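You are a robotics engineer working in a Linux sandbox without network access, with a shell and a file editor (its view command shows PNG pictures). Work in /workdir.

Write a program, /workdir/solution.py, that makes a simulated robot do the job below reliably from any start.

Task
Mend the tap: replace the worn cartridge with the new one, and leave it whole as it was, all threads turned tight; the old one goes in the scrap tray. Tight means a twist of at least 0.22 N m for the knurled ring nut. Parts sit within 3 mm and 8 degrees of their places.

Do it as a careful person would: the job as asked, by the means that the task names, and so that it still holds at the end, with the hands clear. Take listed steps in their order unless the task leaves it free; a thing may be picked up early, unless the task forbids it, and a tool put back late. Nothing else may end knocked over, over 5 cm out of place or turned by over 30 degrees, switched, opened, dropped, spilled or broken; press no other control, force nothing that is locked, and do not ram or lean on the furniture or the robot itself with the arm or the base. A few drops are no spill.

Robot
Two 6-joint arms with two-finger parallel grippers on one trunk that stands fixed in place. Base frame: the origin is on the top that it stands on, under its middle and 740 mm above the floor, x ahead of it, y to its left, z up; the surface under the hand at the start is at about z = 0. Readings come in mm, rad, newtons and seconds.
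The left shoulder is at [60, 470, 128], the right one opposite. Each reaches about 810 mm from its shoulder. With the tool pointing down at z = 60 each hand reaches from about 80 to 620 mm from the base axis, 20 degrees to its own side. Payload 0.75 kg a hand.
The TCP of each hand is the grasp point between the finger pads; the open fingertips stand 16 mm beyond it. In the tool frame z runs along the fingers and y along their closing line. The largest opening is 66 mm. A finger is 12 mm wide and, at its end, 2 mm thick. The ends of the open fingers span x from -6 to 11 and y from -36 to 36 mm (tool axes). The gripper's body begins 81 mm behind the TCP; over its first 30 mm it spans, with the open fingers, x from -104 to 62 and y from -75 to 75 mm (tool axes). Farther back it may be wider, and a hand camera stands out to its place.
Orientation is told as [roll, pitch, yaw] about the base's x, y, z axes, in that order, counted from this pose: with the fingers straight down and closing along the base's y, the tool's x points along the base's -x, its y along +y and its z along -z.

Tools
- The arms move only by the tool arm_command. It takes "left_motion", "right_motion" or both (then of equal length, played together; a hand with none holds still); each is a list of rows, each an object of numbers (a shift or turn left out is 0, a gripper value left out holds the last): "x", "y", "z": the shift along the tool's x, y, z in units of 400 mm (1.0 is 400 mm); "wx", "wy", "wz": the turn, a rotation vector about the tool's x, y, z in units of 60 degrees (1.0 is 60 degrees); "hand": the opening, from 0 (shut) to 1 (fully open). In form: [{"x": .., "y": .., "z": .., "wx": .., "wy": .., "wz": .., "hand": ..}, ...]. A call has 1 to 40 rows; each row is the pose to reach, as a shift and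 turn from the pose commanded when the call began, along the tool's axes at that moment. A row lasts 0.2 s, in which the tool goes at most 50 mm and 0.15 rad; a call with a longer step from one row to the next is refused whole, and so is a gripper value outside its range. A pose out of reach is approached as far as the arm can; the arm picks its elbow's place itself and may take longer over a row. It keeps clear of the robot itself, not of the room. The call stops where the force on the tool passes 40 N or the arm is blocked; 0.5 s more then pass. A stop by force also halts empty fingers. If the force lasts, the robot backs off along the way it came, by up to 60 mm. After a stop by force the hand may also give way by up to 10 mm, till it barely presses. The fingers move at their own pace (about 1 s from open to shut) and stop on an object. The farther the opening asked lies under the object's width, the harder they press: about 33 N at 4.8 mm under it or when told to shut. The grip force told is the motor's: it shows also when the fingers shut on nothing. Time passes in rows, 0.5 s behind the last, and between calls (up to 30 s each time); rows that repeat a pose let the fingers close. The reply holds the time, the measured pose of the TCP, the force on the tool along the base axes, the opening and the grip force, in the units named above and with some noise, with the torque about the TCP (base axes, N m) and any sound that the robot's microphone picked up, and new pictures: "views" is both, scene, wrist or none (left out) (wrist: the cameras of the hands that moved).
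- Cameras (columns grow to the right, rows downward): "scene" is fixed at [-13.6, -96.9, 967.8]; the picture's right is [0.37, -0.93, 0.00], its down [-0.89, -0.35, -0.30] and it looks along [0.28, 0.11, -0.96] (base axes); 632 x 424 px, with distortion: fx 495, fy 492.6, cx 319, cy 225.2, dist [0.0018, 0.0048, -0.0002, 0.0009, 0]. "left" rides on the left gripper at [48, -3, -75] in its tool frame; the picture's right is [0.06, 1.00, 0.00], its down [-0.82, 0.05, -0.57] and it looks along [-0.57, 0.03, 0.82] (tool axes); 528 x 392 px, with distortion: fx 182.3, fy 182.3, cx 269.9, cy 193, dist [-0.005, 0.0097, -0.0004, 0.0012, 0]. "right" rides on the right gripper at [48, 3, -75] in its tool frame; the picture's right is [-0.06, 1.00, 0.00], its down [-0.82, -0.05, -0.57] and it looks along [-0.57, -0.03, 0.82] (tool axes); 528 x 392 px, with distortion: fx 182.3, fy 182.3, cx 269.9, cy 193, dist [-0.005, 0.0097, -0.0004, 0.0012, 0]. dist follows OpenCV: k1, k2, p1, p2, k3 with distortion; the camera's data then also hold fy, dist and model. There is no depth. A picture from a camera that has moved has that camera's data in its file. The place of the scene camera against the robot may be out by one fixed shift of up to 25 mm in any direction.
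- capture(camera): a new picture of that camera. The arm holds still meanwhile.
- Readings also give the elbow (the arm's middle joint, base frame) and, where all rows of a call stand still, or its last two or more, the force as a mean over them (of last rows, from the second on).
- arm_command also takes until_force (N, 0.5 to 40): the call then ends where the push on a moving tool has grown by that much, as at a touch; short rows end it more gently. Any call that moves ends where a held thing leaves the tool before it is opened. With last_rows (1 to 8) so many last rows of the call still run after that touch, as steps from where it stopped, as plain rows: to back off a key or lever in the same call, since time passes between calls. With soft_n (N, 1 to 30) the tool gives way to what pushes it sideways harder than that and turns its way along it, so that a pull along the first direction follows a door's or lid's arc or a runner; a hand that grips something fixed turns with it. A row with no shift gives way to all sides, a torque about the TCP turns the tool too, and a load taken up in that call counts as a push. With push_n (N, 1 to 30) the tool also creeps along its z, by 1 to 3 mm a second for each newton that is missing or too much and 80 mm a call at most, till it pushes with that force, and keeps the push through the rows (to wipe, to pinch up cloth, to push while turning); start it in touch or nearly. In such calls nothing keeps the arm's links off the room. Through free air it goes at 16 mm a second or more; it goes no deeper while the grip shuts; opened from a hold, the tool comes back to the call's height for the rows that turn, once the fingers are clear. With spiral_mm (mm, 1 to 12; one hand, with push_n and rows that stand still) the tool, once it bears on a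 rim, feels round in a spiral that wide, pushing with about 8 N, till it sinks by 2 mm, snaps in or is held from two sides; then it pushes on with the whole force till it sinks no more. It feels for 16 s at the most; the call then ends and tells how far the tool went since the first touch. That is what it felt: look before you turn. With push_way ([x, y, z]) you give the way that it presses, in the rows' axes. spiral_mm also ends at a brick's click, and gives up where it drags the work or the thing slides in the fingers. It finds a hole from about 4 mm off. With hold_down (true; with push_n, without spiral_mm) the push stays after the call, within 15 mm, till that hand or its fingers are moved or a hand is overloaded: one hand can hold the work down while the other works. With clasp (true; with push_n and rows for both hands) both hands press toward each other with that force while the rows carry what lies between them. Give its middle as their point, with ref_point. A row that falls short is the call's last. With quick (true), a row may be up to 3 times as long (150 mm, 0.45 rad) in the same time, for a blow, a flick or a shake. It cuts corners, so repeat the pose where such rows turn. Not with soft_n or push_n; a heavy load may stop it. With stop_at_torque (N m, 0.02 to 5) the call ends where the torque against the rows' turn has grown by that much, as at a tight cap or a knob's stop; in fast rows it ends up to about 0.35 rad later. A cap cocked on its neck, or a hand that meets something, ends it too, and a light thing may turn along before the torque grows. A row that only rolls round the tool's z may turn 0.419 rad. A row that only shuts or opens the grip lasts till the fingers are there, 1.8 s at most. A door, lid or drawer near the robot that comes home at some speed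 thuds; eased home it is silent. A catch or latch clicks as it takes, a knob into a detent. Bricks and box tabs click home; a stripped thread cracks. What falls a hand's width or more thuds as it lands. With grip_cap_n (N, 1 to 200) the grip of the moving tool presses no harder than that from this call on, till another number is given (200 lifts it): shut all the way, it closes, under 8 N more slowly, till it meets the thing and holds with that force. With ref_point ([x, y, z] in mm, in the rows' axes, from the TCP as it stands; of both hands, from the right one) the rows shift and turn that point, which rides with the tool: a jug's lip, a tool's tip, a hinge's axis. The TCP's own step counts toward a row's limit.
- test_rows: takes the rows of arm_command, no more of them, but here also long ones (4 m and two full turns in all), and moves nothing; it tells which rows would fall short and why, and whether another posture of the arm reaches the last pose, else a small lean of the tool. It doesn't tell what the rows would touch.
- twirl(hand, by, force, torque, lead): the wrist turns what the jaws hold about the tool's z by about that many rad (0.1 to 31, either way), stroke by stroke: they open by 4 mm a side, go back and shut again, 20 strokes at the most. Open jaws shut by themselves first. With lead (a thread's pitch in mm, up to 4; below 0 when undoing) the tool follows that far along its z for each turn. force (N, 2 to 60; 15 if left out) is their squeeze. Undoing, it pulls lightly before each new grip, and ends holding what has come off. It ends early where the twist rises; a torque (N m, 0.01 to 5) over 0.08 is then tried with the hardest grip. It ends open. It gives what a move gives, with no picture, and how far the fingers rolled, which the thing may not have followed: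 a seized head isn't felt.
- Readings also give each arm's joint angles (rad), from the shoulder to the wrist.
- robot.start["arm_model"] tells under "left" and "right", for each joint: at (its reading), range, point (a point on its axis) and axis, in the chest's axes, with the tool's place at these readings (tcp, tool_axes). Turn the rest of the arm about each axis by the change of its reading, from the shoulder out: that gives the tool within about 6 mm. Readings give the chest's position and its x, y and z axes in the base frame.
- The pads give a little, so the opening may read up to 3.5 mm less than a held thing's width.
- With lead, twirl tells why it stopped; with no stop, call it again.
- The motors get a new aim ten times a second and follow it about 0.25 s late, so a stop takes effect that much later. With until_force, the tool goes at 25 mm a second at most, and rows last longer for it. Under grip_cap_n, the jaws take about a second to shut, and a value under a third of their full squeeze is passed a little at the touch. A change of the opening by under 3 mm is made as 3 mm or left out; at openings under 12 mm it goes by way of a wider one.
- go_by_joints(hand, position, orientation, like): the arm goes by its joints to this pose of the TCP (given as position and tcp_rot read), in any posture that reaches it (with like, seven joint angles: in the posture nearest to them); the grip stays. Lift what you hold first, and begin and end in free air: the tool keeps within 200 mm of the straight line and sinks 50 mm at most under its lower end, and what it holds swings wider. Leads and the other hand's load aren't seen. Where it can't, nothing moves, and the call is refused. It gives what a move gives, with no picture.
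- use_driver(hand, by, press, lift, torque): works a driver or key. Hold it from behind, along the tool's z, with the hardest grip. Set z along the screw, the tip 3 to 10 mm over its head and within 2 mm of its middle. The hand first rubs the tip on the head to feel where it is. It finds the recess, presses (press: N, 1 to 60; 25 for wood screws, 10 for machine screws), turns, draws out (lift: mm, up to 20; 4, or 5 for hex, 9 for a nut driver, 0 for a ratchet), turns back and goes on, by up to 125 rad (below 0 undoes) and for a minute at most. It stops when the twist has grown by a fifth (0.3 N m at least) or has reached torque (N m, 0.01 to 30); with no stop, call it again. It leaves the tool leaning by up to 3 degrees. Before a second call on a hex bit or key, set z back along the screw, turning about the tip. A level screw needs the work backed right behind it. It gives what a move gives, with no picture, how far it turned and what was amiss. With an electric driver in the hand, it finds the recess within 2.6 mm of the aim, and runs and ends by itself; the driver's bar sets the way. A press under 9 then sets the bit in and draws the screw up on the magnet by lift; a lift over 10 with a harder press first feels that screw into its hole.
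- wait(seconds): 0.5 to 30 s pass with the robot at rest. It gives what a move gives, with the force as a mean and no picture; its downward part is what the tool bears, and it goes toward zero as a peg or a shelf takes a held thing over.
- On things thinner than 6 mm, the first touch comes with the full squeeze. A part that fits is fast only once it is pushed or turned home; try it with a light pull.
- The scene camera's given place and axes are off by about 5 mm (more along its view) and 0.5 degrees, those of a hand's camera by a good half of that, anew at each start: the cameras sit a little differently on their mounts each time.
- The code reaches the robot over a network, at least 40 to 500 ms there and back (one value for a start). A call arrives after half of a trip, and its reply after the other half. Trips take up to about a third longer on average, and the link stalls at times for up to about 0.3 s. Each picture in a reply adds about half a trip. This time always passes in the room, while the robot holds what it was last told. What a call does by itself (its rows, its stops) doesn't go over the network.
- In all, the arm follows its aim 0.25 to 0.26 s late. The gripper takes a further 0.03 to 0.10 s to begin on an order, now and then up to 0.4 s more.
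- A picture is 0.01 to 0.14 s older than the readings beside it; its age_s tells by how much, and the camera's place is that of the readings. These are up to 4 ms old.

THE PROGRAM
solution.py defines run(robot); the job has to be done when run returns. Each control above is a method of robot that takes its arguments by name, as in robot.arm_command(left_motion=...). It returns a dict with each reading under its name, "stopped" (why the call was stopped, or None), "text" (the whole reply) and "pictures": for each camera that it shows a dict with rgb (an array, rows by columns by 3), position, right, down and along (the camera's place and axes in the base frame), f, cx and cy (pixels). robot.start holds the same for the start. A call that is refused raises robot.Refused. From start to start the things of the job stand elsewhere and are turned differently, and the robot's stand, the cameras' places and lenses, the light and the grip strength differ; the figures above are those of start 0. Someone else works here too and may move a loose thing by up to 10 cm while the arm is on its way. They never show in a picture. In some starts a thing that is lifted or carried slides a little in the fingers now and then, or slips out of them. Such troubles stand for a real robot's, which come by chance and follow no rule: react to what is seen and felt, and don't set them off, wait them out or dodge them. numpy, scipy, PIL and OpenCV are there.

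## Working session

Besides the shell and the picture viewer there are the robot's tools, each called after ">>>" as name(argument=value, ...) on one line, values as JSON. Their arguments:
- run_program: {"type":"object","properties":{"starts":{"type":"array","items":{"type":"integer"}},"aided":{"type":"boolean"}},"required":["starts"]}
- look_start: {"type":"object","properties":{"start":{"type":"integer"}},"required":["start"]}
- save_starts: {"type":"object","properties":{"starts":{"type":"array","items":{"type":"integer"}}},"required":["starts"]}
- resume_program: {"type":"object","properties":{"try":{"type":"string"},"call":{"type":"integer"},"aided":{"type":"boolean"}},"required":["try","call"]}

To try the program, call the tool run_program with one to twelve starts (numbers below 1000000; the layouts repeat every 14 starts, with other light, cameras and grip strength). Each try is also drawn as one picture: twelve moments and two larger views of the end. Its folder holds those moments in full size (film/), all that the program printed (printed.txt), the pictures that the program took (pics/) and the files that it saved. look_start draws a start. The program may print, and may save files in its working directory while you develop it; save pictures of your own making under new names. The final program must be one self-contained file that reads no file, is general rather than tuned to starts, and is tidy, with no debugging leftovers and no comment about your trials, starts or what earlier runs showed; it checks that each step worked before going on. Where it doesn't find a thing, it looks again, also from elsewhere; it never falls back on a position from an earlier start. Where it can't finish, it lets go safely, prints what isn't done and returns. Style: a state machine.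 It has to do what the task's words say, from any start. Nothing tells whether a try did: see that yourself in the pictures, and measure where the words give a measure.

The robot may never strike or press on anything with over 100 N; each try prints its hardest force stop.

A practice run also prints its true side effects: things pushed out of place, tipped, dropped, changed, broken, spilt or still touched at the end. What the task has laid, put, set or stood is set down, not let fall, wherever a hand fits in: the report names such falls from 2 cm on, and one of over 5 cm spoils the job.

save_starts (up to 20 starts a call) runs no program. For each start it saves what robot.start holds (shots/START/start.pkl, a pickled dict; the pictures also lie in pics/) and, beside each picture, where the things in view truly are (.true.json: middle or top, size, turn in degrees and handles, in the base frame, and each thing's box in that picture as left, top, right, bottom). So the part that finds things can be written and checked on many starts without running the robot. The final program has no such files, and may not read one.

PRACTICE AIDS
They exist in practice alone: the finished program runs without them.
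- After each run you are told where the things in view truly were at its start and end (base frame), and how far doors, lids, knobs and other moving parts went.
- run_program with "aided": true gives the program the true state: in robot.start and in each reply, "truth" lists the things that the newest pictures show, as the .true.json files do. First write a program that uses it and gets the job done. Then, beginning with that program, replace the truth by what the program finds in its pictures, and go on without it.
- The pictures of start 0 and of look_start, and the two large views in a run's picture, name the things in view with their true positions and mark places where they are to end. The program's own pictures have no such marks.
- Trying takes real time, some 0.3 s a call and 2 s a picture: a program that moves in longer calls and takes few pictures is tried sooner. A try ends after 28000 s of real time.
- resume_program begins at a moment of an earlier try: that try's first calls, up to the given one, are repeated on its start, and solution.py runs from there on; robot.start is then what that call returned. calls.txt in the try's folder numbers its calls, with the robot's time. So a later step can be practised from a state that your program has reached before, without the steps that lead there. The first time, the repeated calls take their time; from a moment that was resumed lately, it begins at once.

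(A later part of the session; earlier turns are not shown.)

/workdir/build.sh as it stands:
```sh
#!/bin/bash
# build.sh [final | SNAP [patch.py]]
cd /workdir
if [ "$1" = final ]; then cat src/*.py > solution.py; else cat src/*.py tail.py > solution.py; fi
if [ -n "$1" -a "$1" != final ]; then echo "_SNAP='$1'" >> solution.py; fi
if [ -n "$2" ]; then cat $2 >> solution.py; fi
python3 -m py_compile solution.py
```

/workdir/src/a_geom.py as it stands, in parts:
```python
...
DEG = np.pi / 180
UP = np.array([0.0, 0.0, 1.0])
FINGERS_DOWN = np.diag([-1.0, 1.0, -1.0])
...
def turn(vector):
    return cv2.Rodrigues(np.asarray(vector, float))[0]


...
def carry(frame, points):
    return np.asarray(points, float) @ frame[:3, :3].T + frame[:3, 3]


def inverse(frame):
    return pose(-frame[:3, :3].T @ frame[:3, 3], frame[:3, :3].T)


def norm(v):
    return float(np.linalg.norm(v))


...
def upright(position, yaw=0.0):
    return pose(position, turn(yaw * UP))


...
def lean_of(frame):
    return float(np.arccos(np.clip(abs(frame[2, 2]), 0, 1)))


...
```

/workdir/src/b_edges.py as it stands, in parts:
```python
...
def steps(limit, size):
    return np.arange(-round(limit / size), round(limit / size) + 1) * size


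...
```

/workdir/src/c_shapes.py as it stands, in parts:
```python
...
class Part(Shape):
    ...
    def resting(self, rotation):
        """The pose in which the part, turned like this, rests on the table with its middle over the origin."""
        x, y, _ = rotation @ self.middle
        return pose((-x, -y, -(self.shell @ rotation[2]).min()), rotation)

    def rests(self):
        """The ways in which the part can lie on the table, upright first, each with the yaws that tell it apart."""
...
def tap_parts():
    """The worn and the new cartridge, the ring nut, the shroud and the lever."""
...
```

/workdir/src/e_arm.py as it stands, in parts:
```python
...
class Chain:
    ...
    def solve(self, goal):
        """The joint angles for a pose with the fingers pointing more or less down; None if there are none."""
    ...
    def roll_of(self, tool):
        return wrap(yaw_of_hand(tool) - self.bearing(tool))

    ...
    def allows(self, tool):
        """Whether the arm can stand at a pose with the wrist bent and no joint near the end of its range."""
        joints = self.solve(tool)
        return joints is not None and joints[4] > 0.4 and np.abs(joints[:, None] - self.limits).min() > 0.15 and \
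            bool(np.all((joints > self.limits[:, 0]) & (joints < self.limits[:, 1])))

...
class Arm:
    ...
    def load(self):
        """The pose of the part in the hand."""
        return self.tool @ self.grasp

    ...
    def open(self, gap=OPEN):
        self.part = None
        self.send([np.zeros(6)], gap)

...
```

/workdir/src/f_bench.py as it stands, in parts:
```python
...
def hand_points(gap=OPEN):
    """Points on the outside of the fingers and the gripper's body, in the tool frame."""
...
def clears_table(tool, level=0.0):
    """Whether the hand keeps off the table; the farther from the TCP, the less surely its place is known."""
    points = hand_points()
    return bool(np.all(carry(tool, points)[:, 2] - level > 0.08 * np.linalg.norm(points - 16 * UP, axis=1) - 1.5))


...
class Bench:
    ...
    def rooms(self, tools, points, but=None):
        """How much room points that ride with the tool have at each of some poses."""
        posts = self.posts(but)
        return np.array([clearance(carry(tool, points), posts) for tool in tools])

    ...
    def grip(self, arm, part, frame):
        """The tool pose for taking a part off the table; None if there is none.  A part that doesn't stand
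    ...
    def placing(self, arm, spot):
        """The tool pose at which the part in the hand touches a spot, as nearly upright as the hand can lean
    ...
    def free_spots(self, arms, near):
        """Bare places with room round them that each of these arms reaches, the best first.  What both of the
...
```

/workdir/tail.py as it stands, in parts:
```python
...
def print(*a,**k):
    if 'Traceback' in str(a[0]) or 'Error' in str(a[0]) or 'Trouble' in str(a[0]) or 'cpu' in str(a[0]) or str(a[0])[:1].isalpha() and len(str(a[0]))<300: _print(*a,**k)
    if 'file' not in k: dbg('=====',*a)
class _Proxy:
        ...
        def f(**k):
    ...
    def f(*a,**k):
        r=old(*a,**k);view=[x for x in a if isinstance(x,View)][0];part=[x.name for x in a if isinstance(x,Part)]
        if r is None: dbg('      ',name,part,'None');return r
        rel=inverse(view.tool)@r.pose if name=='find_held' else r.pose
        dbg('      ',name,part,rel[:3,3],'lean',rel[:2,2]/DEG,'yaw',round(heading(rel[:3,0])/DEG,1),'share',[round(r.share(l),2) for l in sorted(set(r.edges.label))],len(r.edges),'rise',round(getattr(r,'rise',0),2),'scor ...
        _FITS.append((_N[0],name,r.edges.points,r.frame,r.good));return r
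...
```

```bash
cd /workdir && sed -n 300,600p src/g_*.py; cat tail.py drop.py snap.py st.sh ev.sh pic.py
```

```text
        if self.part is None:
            return None
        if self.part in bench.stack:
            return self.tighten if self.part is bench.nut else self.check_seat
        if self.part is bench.worn and bench.in_tray(bench.loose[self.part][:3, 3]):
            return self.check_tray
        return self.fetch

    def deliver(self):
        """Decides where the part in the hand goes."""
        bench, arm = self.bench, self.arm
        if self.part is bench.worn:
            return self.scrap if bench.tray is not None and arm.chain.reaches(bench.tray[:3, 3], 120) else self.park
        due = self.part is next(part for part in bench.parts if part not in self.done)
        return self.put_on if due and arm is self.main and bench.can_mount(arm, self.tap_yaw) else self.park

    def missing(self):
        """Strikes a part off the place where it was thought to be."""
        bench = self.bench
        if self.part in bench.stack:
            bench.stack.remove(self.part)
        self.last_place = bench.loose.pop(self.part, bench.tap)[:3, 3]
        raise Trouble(f"the {self.part.name} is not where it was")

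    def take_off(self):
        """Grips the topmost part of the tap."""
        fit = self.view_top()
        if fit is None:
            return self.missing
        self.take_hold(self.part, fit.pose, hand_on(fit.pose, self.part.grip, self.tap_yaw, 1.5))
        return self.lift_off

    def unscrew(self):
        """Turns the ring nut off stroke by stroke, with a light pull after each."""
        bench, fit = self.bench, self.view_top()
        if fit is None:
            return self.missing
        low, high = bench.stroke(self.arm)
        for turned in np.arange(0, 40, high - low):
            rise = min(fit.rise + PITCH * turned / (2 * np.pi), max(fit.rise, 6))
            self.grip_nut(level_with(fit.pose, bench.seat(bench.nut, rise)), low)
            self.arm.roll(low - high)
            if self.lifts():
                return self.lift_off
        raise Trouble("the ring nut does not come off")

    def lift_off(self):
        """Draws the part in the hand up off the tap."""
        self.bench.stack.remove(self.part)
        self.slide_to(self.bench.top() + 12)
        return self.deliver

    def arm_onward(self):
        """The arm that brings the present part to its end."""
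        if self.part is self.bench.worn and self.bench.tray is not None:
            return min(self.arms, key=lambda arm: arm.chain.distance(self.bench.tray[:3, 3]))
        return self.main

    def park(self):
        """Stands the part in the hand on a bare spot from where it can be taken on."""
        bench, arm, onward = self.bench, self.arm, self.arm_onward()
        for spot in bench.free_spots([arm, onward], arm.load[:3, 3])[:60]:
            tool = bench.placing(arm, spot)
            if tool is not None and bench.grip(onward, self.part, upright(spot, heading((tool @ arm.grasp)[:3, 0]))) is not None:
                with suppress(Trouble):
                    way = bench.route(arm, pose(30 * UP) @ tool)
                    break
        else:
            raise Trouble(f"there is no room for the {self.part.name}")
        arm.go(*way, pace=30)
        self.look()
        self.set_down(spot)
        return self.choose

    def fetch(self):
        """Picks a part up from the table, once a close look has shown it where it was expected."""
        bench, part = self.bench, self.part
        arms = sorted(self.arms, key=lambda arm: arm is not self.arm_onward())
        for _ in range(5):
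            frame = bench.loose[part]
            arm = next((arm for arm in arms if bench.grip(arm, part, frame) is not None), None)
            if arm is None:
                raise Trouble(f"no hand can get at the {part.name}")
            self.use(arm)
            planned = bench.grip(arm, part, frame)
            self.travel(backed(planned, 62))
            view = self.look()
            fit = find_part(view, part, carry(frame, part.middle), 130, frame[2, 2] < 0.9)
            if fit is None:
                return self.missing
            frame = bench.loose[part] = level_with(fit.pose, upright(fit.pose[:3, 3])) if fit.pose[2, 2] > 0.9 else fit.pose
            tool = bench.grip(arm, part, frame)
            if tool is not None and apart(tool, planned) < 14:
                self.take_hold(part, frame, tool)
                del bench.loose[part]
                arm.go(pose(20 * UP) @ arm.tool, pace=12)
                self.look()
                return self.deliver
        raise Trouble(f"the {part.name} is not seen clearly")

    def scrap(self):
        """Stands the worn cartridge in the middle of the tray."""
        bench, arm = self.bench, self.arm
        for _ in range(4):
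            spot = np.r_[bench.tray[:2, 3], 4]
            tool = bench.placing(arm, spot)
            if tool is None:
                return self.park
            self.travel(pose(42 * UP) @ tool)
            bench.tray = find_tray(self.look())
            if bench.tray is None:
                return self.park
            if norm(bench.tray[:2, 3] - spot[:2]) < 25:
                self.set_down(np.r_[bench.tray[:2, 3], 4])
                return self.choose
        raise Trouble("the tray is not seen clearly")

    def check_tray(self):
        """Makes sure by sight that the worn cartridge is in the tray."""
        bench, place = self.bench, self.bench.loose[self.part][:3, 3]
        for view in chain([self.look()], islice(self.views_round(place), 3)):
            fit, tray = find_part(view, self.part, place, 130, True), find_tray(view)
            if fit and tray is not None:
                bench.loose[self.part], bench.tray = fit.pose, tray
                if bench.in_tray(carry(fit.pose, self.part.middle)):
                    self.done.add(self.part)
                return self.choose
        return self.missing

    def put_on(self):
        """Puts the part in the hand on the tap: the nut is started on its thread, the others are pushed home."""
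        bench, arm, part, yaw = self.bench, self.arm, self.part, self.tap_yaw
        self.travel(bench.mounting(arm, bench.top() + 20, yaw))
        self.sight_tap(self.look(), bench.stack)
        if not bench.can_mount(arm, yaw):
            return self.park
        if part is bench.nut:
            low, high = bench.stroke(arm)
            yaw = arm.chain.bearing(bench.tap) + high
            self.travel(bench.mounting(arm, bench.top() + 20, yaw))
        arm.settle(bench.mounting(arm, bench.top() + 15, yaw), side=2, height=4, lean=0.8, tries=3)
        self.link.snapped = False
        if part is bench.nut:
            self.lower_on(np.zeros(3))
            arm.roll(high - low, push_n=5)
        elif any(self.lower_on(aim) < part.entry - 3.5 for aim in np.r_[np.zeros((1, 3)), spots(2.2, 0, 6)]):
            arm.press(FIRM_PUSH, -bench.tap[:3, 2], self.on_tap()[2] - part.seat + 4)
        else:
            self.slide_to(bench.top() + 12)
            raise Trouble(f"the {part.name} does not go on")
        bench.stack.append(part)
        self.let_go()
        return self.choose

    def check_seat(self):
        """Makes sure by sight, and by its snap if it has one, that the topmost part is home."""
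        bench, part, fit = self.bench, self.part, self.view_top()
        if fit is None:
            return self.missing
        miss = gap_between(bench.seat(part), fit.pose)
        print(f"    it sits {fit.rise:.1f} mm over its seat{' and has snapped in' * self.link.snapped}")
        if fit.rise > 14 or norm(miss[3:5]) > 4 * DEG or part.has_handle and abs(miss[5]) > 4.5 * DEG:
            return self.take_off
        sure = self.link.snapped or self.pushes[part] > 1
        if fit.rise < (2.7 if sure else 1.2) and (sure or part is bench.new):
            self.done.add(part)
            self.link.snapped = False
            return self.choose
        return self.push_home if self.pushes[part] < 2 else self.take_off

    def push_home(self):
        """Presses on the topmost part with the fingertips."""
        bench, arm, part = self.bench, self.arm, self.part
        self.pushes[part] += 1
        self.link.snapped = False
        fit = self.view_top()
        if fit is None:
            return self.missing
        tool = hand_on(bench.seat(part, max(fit.rise, 0)), part.ledge + 16, self.tap_yaw, 2.5)
        arm.go(backed(tool, 12), pace=20)
        arm.settle(backed(tool, 8), side=1.2, height=3)
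        arm.open(38 if part is bench.shroud else 0)
        arm.press(FIRM_PUSH + 1.5 * self.pushes[part], -bench.tap[:3, 2], 15 + fit.rise)
        arm.go(backed(arm.tool, 6), pace=10)
        arm.open()
        return self.check_seat

    def tighten(self):
        """Turns the ring nut on stroke by stroke till it is tight, and makes sure by sight that it is down."""
        bench, fit = self.bench, self.view_top()
        if fit is None:
            return self.missing
        if fit.rise > 12.5 or lean_of(inverse(bench.tap) @ fit.pose) > 4 * DEG:
            return self.take_off
        low, high = bench.stroke(self.arm)
        for turned in np.arange(0, 2 * np.pi * (max(fit.rise, 0) / PITCH + 1.5), high - low):
            rise = max(fit.rise - PITCH * turned / (2 * np.pi), 0)
            self.grip_nut(level_with(fit.pose, bench.seat(bench.nut, rise)), high)
            if fit.rise > 5 and not turned:
                self.arm.roll(high - low, push_n=5)
            elif self.turn_tight(low):
                break
        else:
            raise Trouble("the ring nut does not get tight")
        self.let_go()
        fit = self.view_top()
        if fit and fit.rise > 1.8:
            print(f"Setback: the ring nut has jammed {fit.rise:.1f} mm over its seat")
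            return self.unscrew
        self.done.add(bench.nut)
        return self.choose

    def recover(self):
        """Gets the hand free after a setback, and finds out what has become of the part."""
        bench, arm, part = self.bench, self.arm, self.arm and self.arm.part
        if self.main is None:
            return self.survey
        if part is None:
            arm.open()
            arm.go(backed(arm.tool, 30), pace=15)
            return self.choose
        self.last_place = carry(arm.load, part.middle)
        over_tap = norm(self.on_tap()[:2]) < 12 and self.on_tap()[2] < bench.top() + 25
        if over_tap and (arm.gap < 4 or self.on_tap()[2] < bench.top() + 3):
            bench.stack += [part] * (part not in bench.stack)
            self.let_go()
            return self.choose
        bench.loose.pop(part, None)
        if arm.gap < 4:
            arm.part = None
            arm.go(backed(arm.tool, 30), pace=15)
            arm.open()
            return self.choose
        sunk = arm.gap < arm.width - 7
        arm.width, arm.grasp = arm.gap, pose(24 * sunk * UP) @ arm.grasp
        arm.go(pose(20 * UP) @ arm.tool, pace=12)
        self.look()
        return self.park if sunk else self.deliver

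    def search(self):
        """Looks for a part whose place is not known."""
        for view in self.views_round(self.last_place):
            fit = find_part(view, self.part, self.last_place, 400, True)
            if fit:
                self.bench.loose[self.part] = fit.pose
                return self.choose
        raise Trouble(f"the {self.part.name} is not found")

    def search_tray(self):
        for view in self.views_round(self.arm.tool[:3, 3]):
            self.bench.tray = find_tray(view)
            if self.bench.tray is not None:
                return self.choose
        raise Trouble("the tray is not found")

    def withdraw(self):
        """Puts down what is still in the hand, takes the hand out of the way and says how the job stands."""
        failures = Trouble, self.link.robot.Refused
        if self.arm and self.arm.part:
            with suppress(*failures):
                self.part = self.arm.part
                self.let_go() if self.part in self.bench.stack else self.park()
        if self.arm:
            with suppress(*failures):
                self.stand_aside(self.arm)
        undone = [part.name for part in self.bench.parts if part not in self.done]
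        print(f"Not done: these are not in their places: {', '.join(undone)}." if undone else "The tap is mended.")


def run(robot):
    Job(robot).run()


# ==== dev tail
import pickle as _pk, time as _tm, traceback as _tb, sys as _sys
np.set_printoptions(precision=1, suppress=True, linewidth=220)
_LOG=[];_N=[0];_TRUTH={};_DBG=open('debug.txt','w')
def dbg(*a): _print(*a,file=_DBG,flush=True)
_print=print
def print(*a,**k):
    if 'Traceback' in str(a[0]) or 'Error' in str(a[0]) or 'Trouble' in str(a[0]) or 'cpu' in str(a[0]) or str(a[0])[:1].isalpha() and len(str(a[0]))<300: _print(*a,**k)
    if 'file' not in k: dbg('=====',*a)
class _Proxy:
    def __init__(s,r): s.r=r;s.start=r.start;s.Refused=r.Refused;_LOG.append(('start',None,r.start))
    def __getattr__(s,name):
        def f(**k):
            _N[0]+=1
            try: rep=getattr(s.r,name)(**k)
            except s.r.Refused as e:
                dbg(_N[0],'REFUSED',e);_LOG.append((name,k,str(e)));raise
            _LOG.append((name,k,rep))
            for t in rep.get('truth') or []:
                if 'centre' in t:_TRUTH[t['name']]=t
            fr=_sys._getframe(2);who=[]
            while fr and fr.f_code.co_name!='run': who.append(fr.f_code.co_name);fr=fr.f_back
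            who='<'.join(w for w in who if w not in('send','follow'))
            if name=='arm_command':
                h='left' if 'left_motion' in k else 'right';row=k[h+'_motion'][-1];arm=[a for a in _JOB[0].arms if a.side==h][0]
                p=np.array(rep[h+'_position']);old=arm.link.readings;arm.link.readings={**old,**rep};T=arm.tool;ld=''
                tap=_JOB[0].bench.tap
                if tap is not None and norm(T[:2,3]-tap[:2,3])<25:
                    X=inverse(tap)@(T@arm.grasp if arm.part else T);ld=f"{'part' if arm.part else 'tcp'}@tap {X[:3,3]} {X[:2,2]/DEG}"
                arm.link.readings=old
                extra=[l for l in rep['text'].split('\n') if not l.startswith(('left','right','chest','t:'))]
                dbg(_N[0],rep['t'],who,h[0],len(k[h+'_motion']),np.array([row['x'],row['y'],row['z']])*400,round(row['wz']*60),{a:b for a,b in k.items() if 'motion' not in a and a not in('views','push_way')} or '','|',T[:3,3],round(yaw_of_hand(T)/DEG),ld,'F',np.array(rep[h+'_contact_force']),'Tz',rep[h+'_wrist_torque'][2],'gap',rep[h+'_finger_gap'],(rep['stopped'] or '').replace('the force on the tool changed by as much as was asked','FORCE')[:150],' '.join(extra)[:300])
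            else: dbg(_N[0],name,k,who)
            if 0: dbg('      truth',[(t['name'][:9],t['centre'],t['yaw'],t['tilt']) for t in rep['truth'] if 'centre' in t and 'leaf' not in t['name'] and 'tray' not in t['name']])
            return rep
        return f
_JOB=[None];_SNAP=None
def _patch(job): pass
def _wrap_fit(obj,name):
    old=getattr(obj,name) if obj else globals()[name]
    def f(*a,**k):
        r=old(*a,**k);view=[x for x in a if isinstance(x,View)][0];part=[x.name for x in a if isinstance(x,Part)]
        if r is None: dbg('      ',name,part,'None');return r
        rel=inverse(view.tool)@r.pose if name=='find_held' else r.pose
        dbg('      ',name,part,rel[:3,3],'lean',rel[:2,2]/DEG,'yaw',round(heading(rel[:3,0])/DEG,1),'share',[round(r.share(l),2) for l in sorted(set(r.edges.label))],len(r.edges),'rise',round(getattr(r,'rise',0),2),'score',round(float(getattr(r,'score',0)),2))
        _FITS.append((_N[0],name,r.edges.points,r.frame,r.good));return r
    setattr(obj,name,f) if obj else globals().__setitem__(name,f)
_FITS=[]
for _o,_n in((None,'find_held'),(None,'find_part'),(None,'fit_tap_afresh'),(Worker,'sight_tap'),(None,'find_on_tap')):_wrap_fit(_o,_n)
def run(robot):
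    t0=_tm.process_time()
    try:
        proxy=_Proxy(robot)
        if _SNAP:
            class U(_pk.Unpickler):
                def persistent_load(s,k): return proxy if k=='robot' else globals()[k]
            job,state,_N[0]=U(open(f'/workdir/snaps/{_SNAP}.pkl','rb')).load();_JOB[0]=job
            for old,new in zip(job.bench.parts,tap_parts()): old.__dict__.update(new.__dict__)
            fresh=Job(type('R',(),dict(start=job.link.first))) if hasattr(job.link,'first') else None
            if fresh:
                for a,b in [(job,fresh),(job.bench,fresh.bench),(job.link,fresh.link)]+list(zip(job.arms,fresh.arms)):
                    for k,v in b.__dict__.items(): a.__dict__.setdefault(k,v)
            job.survey=getattr(job,state)
            _patch(job)
        else: _JOB[0]=Job(proxy);_JOB[0].link.first=robot.start
        _JOB[0].run()
    except Exception:
        print('Error',_JOB[0] and _JOB[0].part and _JOB[0].part.name,[f.name for f in _tb.extract_tb(_sys.exc_info()[2])][2:],_tb.format_exc().split('\n')[-2]);dbg(_tb.format_exc())
    finally:
        _pk.dump((_LOG,_FITS),open('log.pkl','wb'));print('cpu',round(_tm.process_time()-t0))
# dev: lets each part fall once, leaning, then lets the job stand it up again; stops when all stand
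def _patch(job):
    rng=np.random.default_rng(SEED);bench=job.bench;todo=[p for p in bench.parts if p.name.split()[0] in PARTS and p in bench.loose]
    real_choose,real_deliver=job.choose,job.deliver;state={'dropped':set()}
    def choose():
        nxt=real_choose()
        if nxt==job.search: return nxt
        for p in todo:
            if p not in state['dropped'] or bench.loose[p][2,2]<0.9 or p not in state:
                job.part=p;return job.fetch
    def deliver():
        p,arm=job.part,job.arm
        if p in state['dropped']:
            if -arm.grasp[2,2]>0.97: state[p]=1
            return job.park
        state['dropped'].add(p)
        spot=[c for c in bench.free_spots([arm],np.array([300,-200*np.sign(-arm.chain.shoulder[1]),0.]))][0]
        lean=rng.uniform(*LEAN)*DEG;h=rng.uniform(*HEIGHT)
        for k in range(60):
            tool=hand_down(spot+h*UP,rng.uniform(-3,3))@nudge(np.r_[0,0,0,lean*along(rng.uniform(0,6.3))])
            if bench.best_pose(arm,[tool],[0],hand_points(),least=15) is not None and clears_table(tool): break
        job.travel(tool);job.last_place=spot;arm.open();arm.send([np.zeros(6)]*8);arm.go(pose(40*UP)@arm.tool)
        return job.choose
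    job.choose,job.deliver=choose,deliver
"snap.py RUN CALL [STATE]: pickles the job of a run at the state that began after that call (numbers as in debug.txt)"
import sys,pickle,os
from replay import *
run,call=sys.argv[1],int(sys.argv[2]);want=sys.argv[3] if len(sys.argv)>3 else None
d='/workdir/runs/'+run;code=open(d+'/solution.py').read();G={'__name__':'x'}
os.chdir('/tmp');exec(compile(code,'sol','exec'),G);r=Fake(d);old=G['dbg']
class P(pickle.Pickler):
    def persistent_id(s,o):
        if isinstance(o,G['_Proxy']): return 'robot'
        if isinstance(o,type) and G.get(o.__name__) is o: return o.__name__
        if isinstance(o,G['Shape']): return next((k for k,v in G.items() if v is o),None)
def hook(*a,**k):
    w=str(a[0]).split()
    if len(w)>2 and w[1]=='s' and G['_N'][0]>=call and want in(None,w[2]):
        name=f"{run}_{G['_N'][0]}";P(open(f'/workdir/snaps/{name}.pkl','wb')).dump((G['_JOB'][0],w[2],G['_N'][0]))
        print('snap',name,a[0]);os._exit(0)
G['print']=hook;sys.stdout.reconfigure(line_buffering=True)
G['run'](r)
#!/bin/bash
# st.sh RUN [from line pattern]: the states of a run in brief
grep "=====" runs/$1/debug.txt | grep -v " choose \| deliver " | sed -E 's/===== +//; s/ s  / /; s/ cartridge//; s/ring //' | tr '\n' ';' | cut -c${2:-1}-; echo
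#!/bin/bash
# ev.sh RUN PATTERN [n] [width]: lines of debug.txt from the first match on
n=$(grep -n "$2" runs/$1/debug.txt | head -1 | cut -d: -f1); sed -n "$n,+${3:-20}p" runs/$1/debug.txt | sed -E 's/ +/ /g; s/<[a-z_<]*<([a-z_]+) /<\1 /; s/rise 0 //; s/score 0.0//' | cut -c1-${4:-210}
"pic.py RUN CALL [CALL..]: pictures of those calls (debug.txt numbers), with the fits' edge points -> v/a.png"
import sys,pickle,numpy as np,cv2
G={};exec(''.join(open(f'/workdir/src/{f}').read() for f in('a_geom.py','b_edges.py')),G)
def tile(run,call,scale=1.5,marks=True):
    log,fits=pickle.load(open(f'/workdir/runs/{run}/log.pkl','rb'))
    first=int([l for l in open(f'/workdir/runs/{run}/debug.txt') if l[:1].isdigit()][0].split()[0])
    rep=log[call-first+1][2];d=list(rep['pictures'].values())[0];P=G['Picture'](d)
    im=cv2.resize(np.array(d['rgb'],np.uint8)[:392,:528,::-1].copy(),None,fx=scale,fy=scale,interpolation=cv2.INTER_CUBIC)
    for n,name,pts,fr,good in fits:
        if n==call and marks and len(pts):
            for p,g in zip(P.project(G['carry'](fr,pts)),good): cv2.circle(im,tuple(int(v) for v in (p+.5)*scale),1,(0,255,255) if g else (255,0,255),-1)
    cv2.putText(im,f'{run} {call}',(4,16),0,.5,(255,255,255));return im
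if __name__=='__main__':
    ims=[];run=None
    for a in sys.argv[1:]:
        if '_' in a: run=a
        else: ims.append(tile(run,int(a),1.5 if len(sys.argv)<5 else 1.2))
    while len(ims)%2 and len(ims)>1: ims.append(ims[0]*0)
    cv2.imwrite('/workdir/v/a.png',np.vstack([np.hstack(ims[i:i+2]) for i in range(0,len(ims),2)]))
```

```bash
cd /workdir && ./st.sh 024_start6; grep -n "lever" runs/024_start6/debug.txt | cut -c1-220 | tail -30; cat replay.py; ls runs | tail -20
```

```text
230 fetch new;260 search new;265 fetch new;277 park new;287 fetch nut;313 search nut;319 fetch nut;336 park nut;346 fetch shroud;372 search shroud;376 fetch shroud;388 park shroud;402 fetch lever;432 search lever;439 fetch lever;461 park lever;Setback: there is no room for the lever;461 recover lever;465 park lever;Setback: there is no room for the lever;465 recover lever;469 park lever;Setback: there is no room for the lever;469 recover lever;473 park lever;Setback: there is no room for the lever;473 recover lever;477 park lever;Setback: there is no room for the lever;Not done: these are not in their places: new, nut, shroud, lever.;cpu 35;

167:=====    432 s  search lever
172:       find_part ['lever'] [ 249.6 -211.4   21. ] lean [-0.2  0.2] yaw 150.5 share [0.78] 109 rise 0 score 0.78
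173:=====    439 s  choose lever
174:=====    439 s  fetch lever
177:       find_part ['lever'] [ 249.5 -209.    23. ] lean [ 0.1 -0.2] yaw 151.4 share [0.8] 101 rise 0 score 0.8
188:       find_held ['lever'] [ 4.4 -0.6 -1.8] lean [-21.7   0.1] yaw 139.0 share [0.74] 53 rise 0 score 0.0
189:=====    461 s  deliver lever
190:=====    461 s  park lever
191:===== Setback: there is no room for the lever
192:=====    461 s  recover lever
195:       find_held ['lever'] [ 4.5 -0.7 -2.2] lean [-19.5   1. ] yaw 136.1 share [0.88] 51 rise 0 score 0.0
196:=====    465 s  deliver lever
197:=====    465 s  park lever
198:===== Setback: there is no room for the lever
199:=====    465 s  recover lever
202:       find_held ['lever'] [ 3.3 -0.7  0.1] lean [-25.5  -0.1] yaw 136.9 share [0.78] 55 rise 0 score 0.0
203:=====    469 s  deliver lever
204:=====    469 s  park lever
205:===== Setback: there is no room for the lever
206:=====    469 s  recover lever
209:       find_held ['lever'] [ 3.4 -0.6 -0.1] lean [-23.8  -0.5] yaw 138.1 share [0.75] 56 rise 0 score 0.0
210:=====    473 s  deliver lever
211:=====    473 s  park lever
212:===== Setback: there is no room for the lever
213:=====    473 s  recover lever
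216:       find_held ['lever'] [ 3.4 -0.5 -0.3] lean [-23.5  -1.2] yaw 140.0 share [0.84] 57 rise 0 score 0.0
217:=====    477 s  deliver lever
218:=====    477 s  park lever
219:===== Setback: there is no room for the lever
222:===== Not done: these are not in their places: new cartridge, ring nut, shroud, lever.
import pickle,sys,glob,os
import numpy as np
class End(BaseException): pass
class Fake:
    class Refused(Exception): pass
    def __init__(s,d):
        s.log,s.fits=pickle.load(open(d+'/log.pkl','rb'));s.start=s.log[0][2];s.i=0
    def __getattr__(s,name):
        def f(**k):
            s.i+=1
            if s.i>=len(s.log): raise End()
            n,k0,rep=s.log[s.i]
            if n!=name: raise End()
            if isinstance(rep,str): raise s.Refused(rep)
            return rep
        return f
def load(d,src=None):
    "replays run d through its own program (or src); returns globals, job"
    G={'__name__':'x'};code=open(src or d+'/solution.py').read().split('# ==== dev tail')[0];exec(compile(code,'sol','exec'),G)
    r=Fake(d);job=G['Job'](r)
    try: job.run()
    except End: print('replay ended at call',r.i)
    except Exception as e:
        import traceback;traceback.print_exc();G['tb']=sys.exc_info()[2]
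    return G,job,r
def frames(G):
    tb=G['tb'];out=[]
    while tb: out.append(tb.tb_frame.f_locals);tb=tb.tb_next
    return out
017_start0
018_start1
018_start2
018_start3
018_start4
018_start5
018_start6
019_start6
020_start0
020_start4
021_start0
021_start3
022_start0
023_start1
023_start2
023_start3
023_start5
023_start6
023_start7
024_start6
```

```bash
cd /workdir && cat > t9.py <<'E'
import sys,pickle
import numpy as np
G={'__name__':'x'};exec(compile(''.join(open(f).read() for f in sorted(__import__('glob').glob('/workdir/src/*.py'))),'sol','exec'),G);globals().update({k:v for k,v in G.items() if k[:2]!='__'})
np.set_printoptions(precision=2,suppress=True,linewidth=200)
def snap(name):
    class U(pickle.Unpickler):
        def persistent_load(s,k): return None if k=='robot' else G[k]
    job,state,n=U(open(f'/workdir/snaps/{name}.pkl','rb')).load()
    for old,new in zip(job.bench.parts,tap_parts()): old.__dict__.update(new.__dict__)
    return job
E
cat > t10.py <<'E'
from t9 import *
job=snap('023_start6_133');bench=job.bench;arm=job.main
lever=bench.lever;del bench.loose[lever]
frame=upright((249.5,-209,0),151.4*DEG)@lever.rests()[1][0]
print(frame)
tool=bench.grip(arm,lever,frame);print(tool,lean_of(tool)/DEG)
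arm.part,arm.grasp=lever,inverse(tool)@frame
print(arm.grasp)
for spot in bench.free_spots([arm],frame[:3,3])[:5]:
    t=bench.placing(arm,spot);print(spot,t)
E
python3 t10.py; python3 pic.py 024_start6 $(grep -B3 "461 s  deliver" runs/024_start6/debug.txt | grep -o "^[0-9]*" | tail -1)
```

```text
[[  -0.88    0.48    0.    249.5 ]
 [   0.48    0.88    0.   -209.  ]
 [   0.      0.     -1.     25.  ]
 [   0.      0.      0.      1.  ]]
[[   0.38   -0.92    0.11  247.78]
 [  -0.88   -0.4    -0.25 -205.02]
 [   0.28    0.     -0.96   23.04]
 [   0.      0.      0.      1.  ]] 16.00000000000004
[[-0.76 -0.59 -0.28  4.71]
 [ 0.62 -0.79 -0.    0.  ]
 [-0.22 -0.17  0.96 -0.69]
 [ 0.    0.    0.    1.  ]]Traceback (most recent call last):
  File "/workdir/t10.py", line 9, in <module>
    for spot in bench.free_spots([arm],frame[:3,3])[:5]:
                ~~~~~~~~~~~~~~~~^^^^^^^^^^^^^^^^^^^
  File "sol", line 1248, in free_spots
AttributeError: 'Bench' object has no attribute 'shoulders'
```

View /workdir/v/a.png

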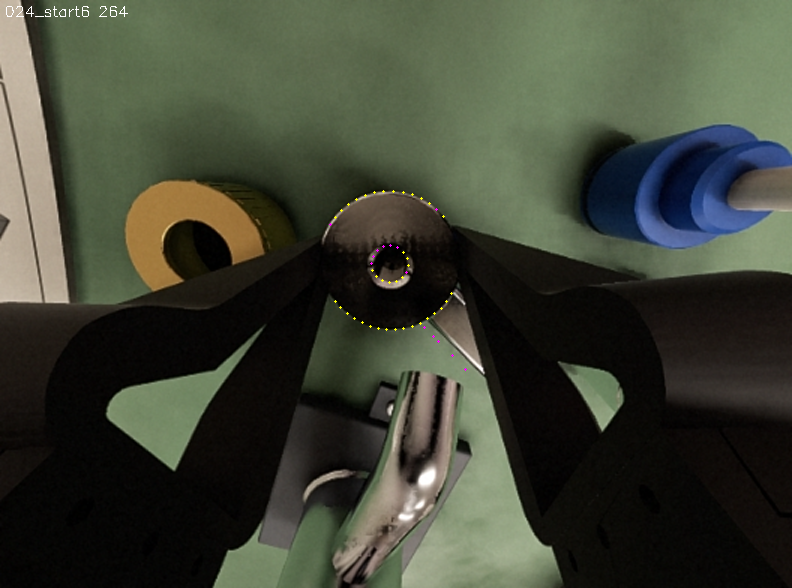

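```bash
cd /workdir && cat >> t9.py <<'E'
_snap=snap
def snap(name):
    job=_snap(name);job.bench.__dict__.setdefault('shoulders',[a.chain.shoulder for a in job.arms]);return job
E
cat >> t10.py <<'E'
part=lever
way=np.cross(arm.grasp[:3, 2], -UP);crooked = np.arccos(np.clip(-arm.grasp[2, 2], -1, 1));print(crooked/DEG,way)
for lean in np.linspace(min(crooked, 56 * DEG), 0, 15):
    rotation = FINGERS_DOWN @ turn(way / (norm(way) + 1e-9) * lean)
    tool = part.resting(rotation @ arm.grasp[:3, :3]) @ inverse(arm.grasp)
    print(round(lean/DEG),clears_table(tool),tool[:3,3],(tool@arm.grasp)[:3,2])
E
python3 t10.py
```

```text
[[  -0.88    0.48    0.    249.5 ]
 [   0.48    0.88    0.   -209.  ]
 [   0.      0.     -1.     25.  ]
 [   0.      0.      0.      1.  ]]
[[   0.38   -0.92    0.11  247.78]
 [  -0.88   -0.4    -0.25 -205.02]
 [   0.28    0.     -0.96   23.04]
 [   0.      0.      0.      1.  ]] 16.00000000000004
[[-0.76 -0.59 -0.28  4.71]
 [ 0.62 -0.79 -0.    0.  ]
 [-0.22 -0.17  0.96 -0.69]
 [ 0.    0.    0.    1.  ]]
[ 265. -260.    0.] None
[ 250. -260.    0.] None
[ 265. -245.    0.] None
[ 250. -230.    0.] None
[ 280. -260.    0.] None
163.99999999999994 [ 0.   -0.28  0.  ]
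56 True [-7.26  0.   30.14] [ 0.95 -0.   -0.31]
52 True [-6.76  0.   30.85] [ 0.93 -0.   -0.37]
48 True [-6.23  0.   31.41] [ 0.9  -0.   -0.44]
44 True [-5.66  0.   31.82] [ 0.87 -0.   -0.5 ]
40 True [-5.07  0.   32.08] [ 0.83 -0.   -0.56]
36 True [-4.46  0.   32.18] [ 0.79 -0.   -0.62]
32 True [-3.82  0.   32.12] [ 0.74 -0.   -0.67]
28 True [-3.16  0.   31.99] [ 0.69 -0.   -0.72]
24 True [-2.49  0.   31.92] [ 0.64 -0.   -0.77]
20 True [-1.81  0.   31.69] [ 0.59 -0.   -0.81]
16 True [-1.12  0.   31.3 ] [ 0.53 -0.   -0.85]
12 True [-0.42  0.   30.76] [ 0.47 -0.   -0.88]
8 True [ 0.28  0.   30.08] [ 0.41 -0.   -0.91]
4 True [ 0.98  0.   29.24] [ 0.34 -0.   -0.94]
0 True [ 1.67  0.   28.27] [ 0.28 -0.   -0.96]
```

```bash
cd /workdir && cat >> t10.py <<'E'
lean=56*DEG
rotation = FINGERS_DOWN @ turn(way / (norm(way) + 1e-9) * lean)
tool = part.resting(rotation @ arm.grasp[:3, :3]) @ inverse(arm.grasp)
print(tool)
spot=np.array([265,-260,0.])
points = np.r_[hand_points(arm.gap + 16), carry(arm.grasp, part.shell)]
for yaw in steps(np.pi,15*DEG):
    t=upright(spot,yaw)@tool
    print(round(yaw/DEG),bench.rooms([t],points),round(arm.chain.roll_of(t),2),arm.chain.solve(t),arm.chain.allows(t))
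print(arm.chain.limits, arm.chain.shoulder)
print({p.name:f[:3,3] for p,f in bench.loose.items()})
E
python3 t10.py | tail -40
```

```text
12 True [-0.42  0.   30.76] [ 0.47 -0.   -0.88]
8 True [ 0.28  0.   30.08] [ 0.41 -0.   -0.91]
4 True [ 0.98  0.   29.24] [ 0.34 -0.   -0.94]
0 True [ 1.67  0.   28.27] [ 0.28 -0.   -0.96]
[[-0.56  0.    0.83 -7.26]
 [-0.    1.   -0.    0.  ]
 [-0.83 -0.   -0.56 30.14]
 [ 0.    0.    0.    1.  ]]
-180 [-10.] 2.36 [ 0.51  0.58  1.75  0.42  1.72 -2.78] True
-165 [-3.8] 2.62 [ 0.6   0.62  1.66  0.29  1.8  -2.88] True
-150 [-7.65] 2.87 [ 0.7   0.65  1.6   0.15  1.86 -3.  ] False
-135 [-3.97] 3.13 [ 0.79  0.66  1.58  0.01  1.88 -3.14] False
-120 [-12.92] -2.9 [ 0.89  0.65  1.6  -0.14  1.86  3.01] False
-105 [-9.79] -2.64 [ 0.99  0.62  1.65 -0.27  1.81  2.89] True
-90 [-8.48] -2.38 [ 1.08  0.58  1.74 -0.41  1.73  2.78] True
-75 [1.05] -2.13 [ 1.17  0.52  1.85 -0.54  1.62  2.7 ] True
-60 [-4.49] -1.87 [ 1.25  0.45  1.99 -0.67  1.5   2.64] True
-45 [-4.25] -1.61 [ 1.33  0.38  2.14 -0.81  1.37  2.6 ] True
-30 [-7.46] -1.34 [ 1.39  0.3   2.3  -0.98  1.23  2.59] True
-15 [-4.44] -1.08 [ 1.42  0.21  2.46 -1.18  1.1   2.61] True
0 [2.31] -0.81 [ 1.42  0.12  2.62 -1.45  0.97  2.66] True
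15 [-2.47] -0.55 [ 1.34  0.04  2.77 -1.82  0.85  2.75] True
30 [-2.76] -0.28 [ 1.15 -0.03  2.88 -2.36  0.76  2.9 ] True
45 [1.56] -0.01 [ 0.81 -0.06  2.93  0.04 -0.71 -0.01] False
60 [-5.97] 0.26 [ 0.47 -0.04  2.89  2.41  0.75 -2.91] False
75 [-8.8] 0.52 [ 0.26  0.03  2.78  1.86  0.84 -2.76] True
90 [-2.95] 0.79 [ 0.18  0.12  2.63  1.48  0.96 -2.66] True
105 [2.88] 1.06 [ 0.17  0.2   2.47  1.2   1.09 -2.61] True
120 [0.14] 1.32 [ 0.2   0.29  2.31  0.99  1.22 -2.59] True
135 [-1.53] 1.58 [ 0.26  0.37  2.15  0.83  1.35 -2.6 ] True
150 [-6.45] 1.84 [ 0.34  0.45  2.    0.68  1.49 -2.63] True
165 [-5.1] 2.1 [ 0.42  0.52  1.86  0.55  1.61 -2.69] True
180 [-10.] 2.36 [ 0.51  0.58  1.75  0.42  1.72 -2.78] True
[[-3.05  3.05]
 [-1.82  1.22]
 [ 0.03  3.11]
 [-3.05  3.05]
 [-1.83  2.2 ]
 [-3.05  3.05]] [  59.9 -469.9  127.9]
{'new cartridge': array([ 182.44, -196.59,    0.  ]), 'shroud': array([  86.49, -111.41,    0.  ]), 'ring nut': array([ 312.57, -168.06,    0.  ]), 'worn cartridge': array([ 228.9 , -405.6 ,    4.11])}
```

```bash
cd /workdir && ./build.sh && python3 lint.py | head
```

```text
undefined self in top
undefined part in top
1824 lines; longest 139
```

>>> run_program(starts=[1,2,5,7,8,10], aided=true)

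```text
start 1: the program ran to its end; ended at 580 s after 305 calls; force stops 1, the hardest at 40 N; side effects: none; picture: runs/025_start1/film.png
truly, at the start (base frame, mm): new cartridge middle [130.0, -47.0, 31.0], turned 175.0 degrees; chrome shroud middle [165.0, 100.0, 99.0], turned -90.0 degrees; tap lever middle [165.0, 68.0, 137.0], turned -90.0 degrees; scrap tray top [122.0, -197.0, 4.0], turned -130.0 degrees; mixer tap leaflet middle [412.0, -135.0, 133.0], turned -75.0 degrees; scrap tray middle [122.0, -197.0, 15.0], turned -130.0 degrees
truly, at the end (base frame, mm): chrome shroud middle [165.0, 100.0, 99.0], turned -83.0 degrees; tap lever middle [163.0, 68.0, 137.0], turned -94.0 degrees; worn cartridge middle [124.0, -199.0, 35.0], turned -49.0 degrees; scrap tray top [122.0, -197.0, 4.0], turned -130.0 degrees; scrap tray middle [122.0, -197.0, 15.0], turned -130.0 degrees; mixer tap leaflet middle [412.0, -135.0, 133.0], turned -75.0 degrees
Setback: the left arm stopped in row 1 (left hand): the force on the tool passed its limit at 40 N (the readings are from after the stop); the commanded pose is now the measured one
The tap is mended.
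cpu 25

start 2: the program ran to its end; ended at 808 s after 448 calls; force stops 0; side effects: none; picture: runs/025_start2/film.png
truly, at the start (base frame, mm): new cartridge middle [144.0, -79.0, 31.0], turned -3.0 degrees; chrome shroud middle [115.0, 50.0, 99.0], turned -90.0 degrees; tap lever middle [115.0, 18.0, 137.0], turned -90.0 degrees; scrap tray top [99.0, -200.0, 4.0], turned 100.0 degrees; mixer tap leaflet middle [359.0, -207.0, 133.0], turned -106.0 degrees; scrap tray middle [99.0, -200.0, 15.0], turned 100.0 degrees
truly, at the end (base frame, mm): chrome shroud middle [115.0, 50.0, 99.0], turned -85.0 degrees; tap lever middle [115.0, 18.0, 137.0], turned -89.0 degrees; worn cartridge middle [101.0, -198.0, 35.0], turned -166.0 degrees; scrap tray top [99.0, -200.0, 4.0], turned 100.0 degrees; mixer tap leaflet middle [359.0, -207.0, 133.0], turned -106.0 degrees; scrap tray middle [99.0, -200.0, 15.0], turned 100.0 degrees
The tap is mended.
cpu 26

start 5: the program ran to its end; ended at 601 s after 309 calls; force stops 1, the hardest at 51 N; side effects: none; picture: runs/025_start5/film.png
truly, at the start (base frame, mm): new cartridge middle [305.0, 24.0, 31.0], turned 59.0 degrees; chrome shroud middle [215.0, -50.0, 99.0], turned -90.0 degrees; tap lever middle [215.0, -82.0, 137.0], turned -90.0 degrees; scrap tray top [225.0, -400.0, 4.0], turned -90.0 degrees; scrap tray middle [225.0, -400.0, 15.0], turned -90.0 degrees; mixer tap leaflet middle [471.0, -168.0, 133.0], turned -89.0 degrees
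truly, at the end (base frame, mm): new cartridge middle [215.0, -50.0, 109.0], turned 145.0 degrees; chrome shroud middle [215.0, -50.0, 99.0], turned -103.0 degrees; tap lever middle [214.0, -81.0, 137.0], turned -92.0 degrees; worn cartridge middle [225.0, -401.0, 35.0], turned 0.0 degrees; scrap tray top [225.0, -400.0, 4.0], turned -90.0 degrees; scrap tray middle [225.0, -400.0, 15.0], turned -90.0 degrees; mixer tap leaflet middle [471.0, -168.0, 133.0], turned -89.0 degrees
Setback: the right arm stopped in row 1 (right hand): the force on the tool passed its limit at 51 N (the readings are from after the stop); the commanded pose is now the measured one
The tap is mended.
cpu 24

start 7: the program ran to its end; ended at 300 s after 165 calls; force stops 0; side effects: mixer nut is still touched; picture: runs/025_start7/film.png
truly, at the start (base frame, mm): new cartridge middle [209.0, -262.0, 31.0], turned 65.0 degrees; chrome shroud middle [215.0, -50.0, 99.0], turned -90.0 degrees; tap lever middle [215.0, -82.0, 137.0], turned -90.0 degrees; scrap tray top [225.0, -400.0, 4.0], turned -90.0 degrees; scrap tray middle [225.0, -400.0, 15.0], turned -90.0 degrees; mixer tap leaflet middle [536.0, -167.0, 133.0], turned -90.0 degrees
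truly, at the end (base frame, mm): new cartridge middle [209.0, -262.0, 31.0], turned 65.0 degrees; knurled ring nut middle [216.0, -337.0, 294.0], turned -124.0 degrees; chrome shroud middle [116.0, -173.0, 21.0], turned -136.0 degrees; tap lever middle [354.0, -144.0, 13.0], turned -90.0 degrees; worn cartridge middle [216.0, -50.0, 109.0], turned -90.0 degrees; scrap tray top [225.0, -400.0, 4.0], turned -90.0 degrees; scrap tray middle [225.0, -400.0, 15.0], turned -90.0 degrees; mixer tap leaflet middle [536.0, -167.0, 133.0], turned -90.0 degrees
Setback: the ring nut slipped in the fingers
Setback: the ring nut is not where it was
Setback: the fingers did not close on the worn cartridge
Setback: the fingers did not close on the worn cartridge
Setback: the fingers did not close on the worn cartridge
Setback: the fingers did not close on the worn cartridge
Setback: the fingers did not close on the worn cartridge
Not done: these are not in their places: worn cartridge, new cartridge, ring nut, shroud, lever.
cpu 18

start 8: the program ran to its end; ended at 629 s after 334 calls; force stops 0; side effects: none; picture: runs/025_start8/film.png
truly, at the start (base frame, mm): new cartridge middle [83.0, -106.0, 31.0], turned 94.0 degrees; chrome shroud middle [215.0, 50.0, 99.0], turned -90.0 degrees; tap lever middle [215.0, 18.0, 137.0], turned -90.0 degrees; scrap tray top [225.0, -300.0, 4.0], turned -90.0 degrees; mixer tap leaflet middle [453.0, -174.0, 133.0], turned -97.0 degrees; scrap tray middle [225.0, -300.0, 15.0], turned -90.0 degrees
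truly, at the end (base frame, mm): chrome shroud middle [215.0, 50.0, 99.0], turned -95.0 degrees; tap lever middle [213.0, 18.0, 137.0], turned -94.0 degrees; worn cartridge middle [221.0, -301.0, 35.0], turned 14.0 degrees; scrap tray top [225.0, -300.0, 4.0], turned -90.0 degrees; scrap tray middle [225.0, -300.0, 15.0], turned -90.0 degrees; mixer tap leaflet middle [453.0, -174.0, 133.0], turned -97.0 degrees
Setback: there is no room for the worn cartridge
The tap is mended.
cpu 26

start 10: the program ran to its end; ended at 540 s after 291 calls; force stops 0; side effects: none; picture: runs/025_start10/film.png
truly, at the start (base frame, mm): new cartridge middle [184.0, -189.0, 31.0], turned -120.0 degrees; chrome shroud middle [215.0, -50.0, 99.0], turned -90.0 degrees; tap lever middle [215.0, -82.0, 137.0], turned -90.0 degrees; scrap tray top [225.0, -400.0, 4.0], turned -90.0 degrees; scrap tray middle [225.0, -400.0, 15.0], turned -90.0 degrees
truly, at the end (base frame, mm): new cartridge middle [215.0, -50.0, 109.0], turned 120.0 degrees; chrome shroud middle [215.0, -50.0, 99.0], turned -169.0 degrees; tap lever middle [214.0, -81.0, 137.0], turned -93.0 degrees; worn cartridge middle [222.0, -403.0, 35.0], turned -32.0 degrees; scrap tray top [225.0, -400.0, 4.0], turned -90.0 degrees; scrap tray middle [225.0, -400.0, 15.0], turned -90.0 degrees
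Setback: the shroud is not where it was
The tap is mended.
cpu 25
```

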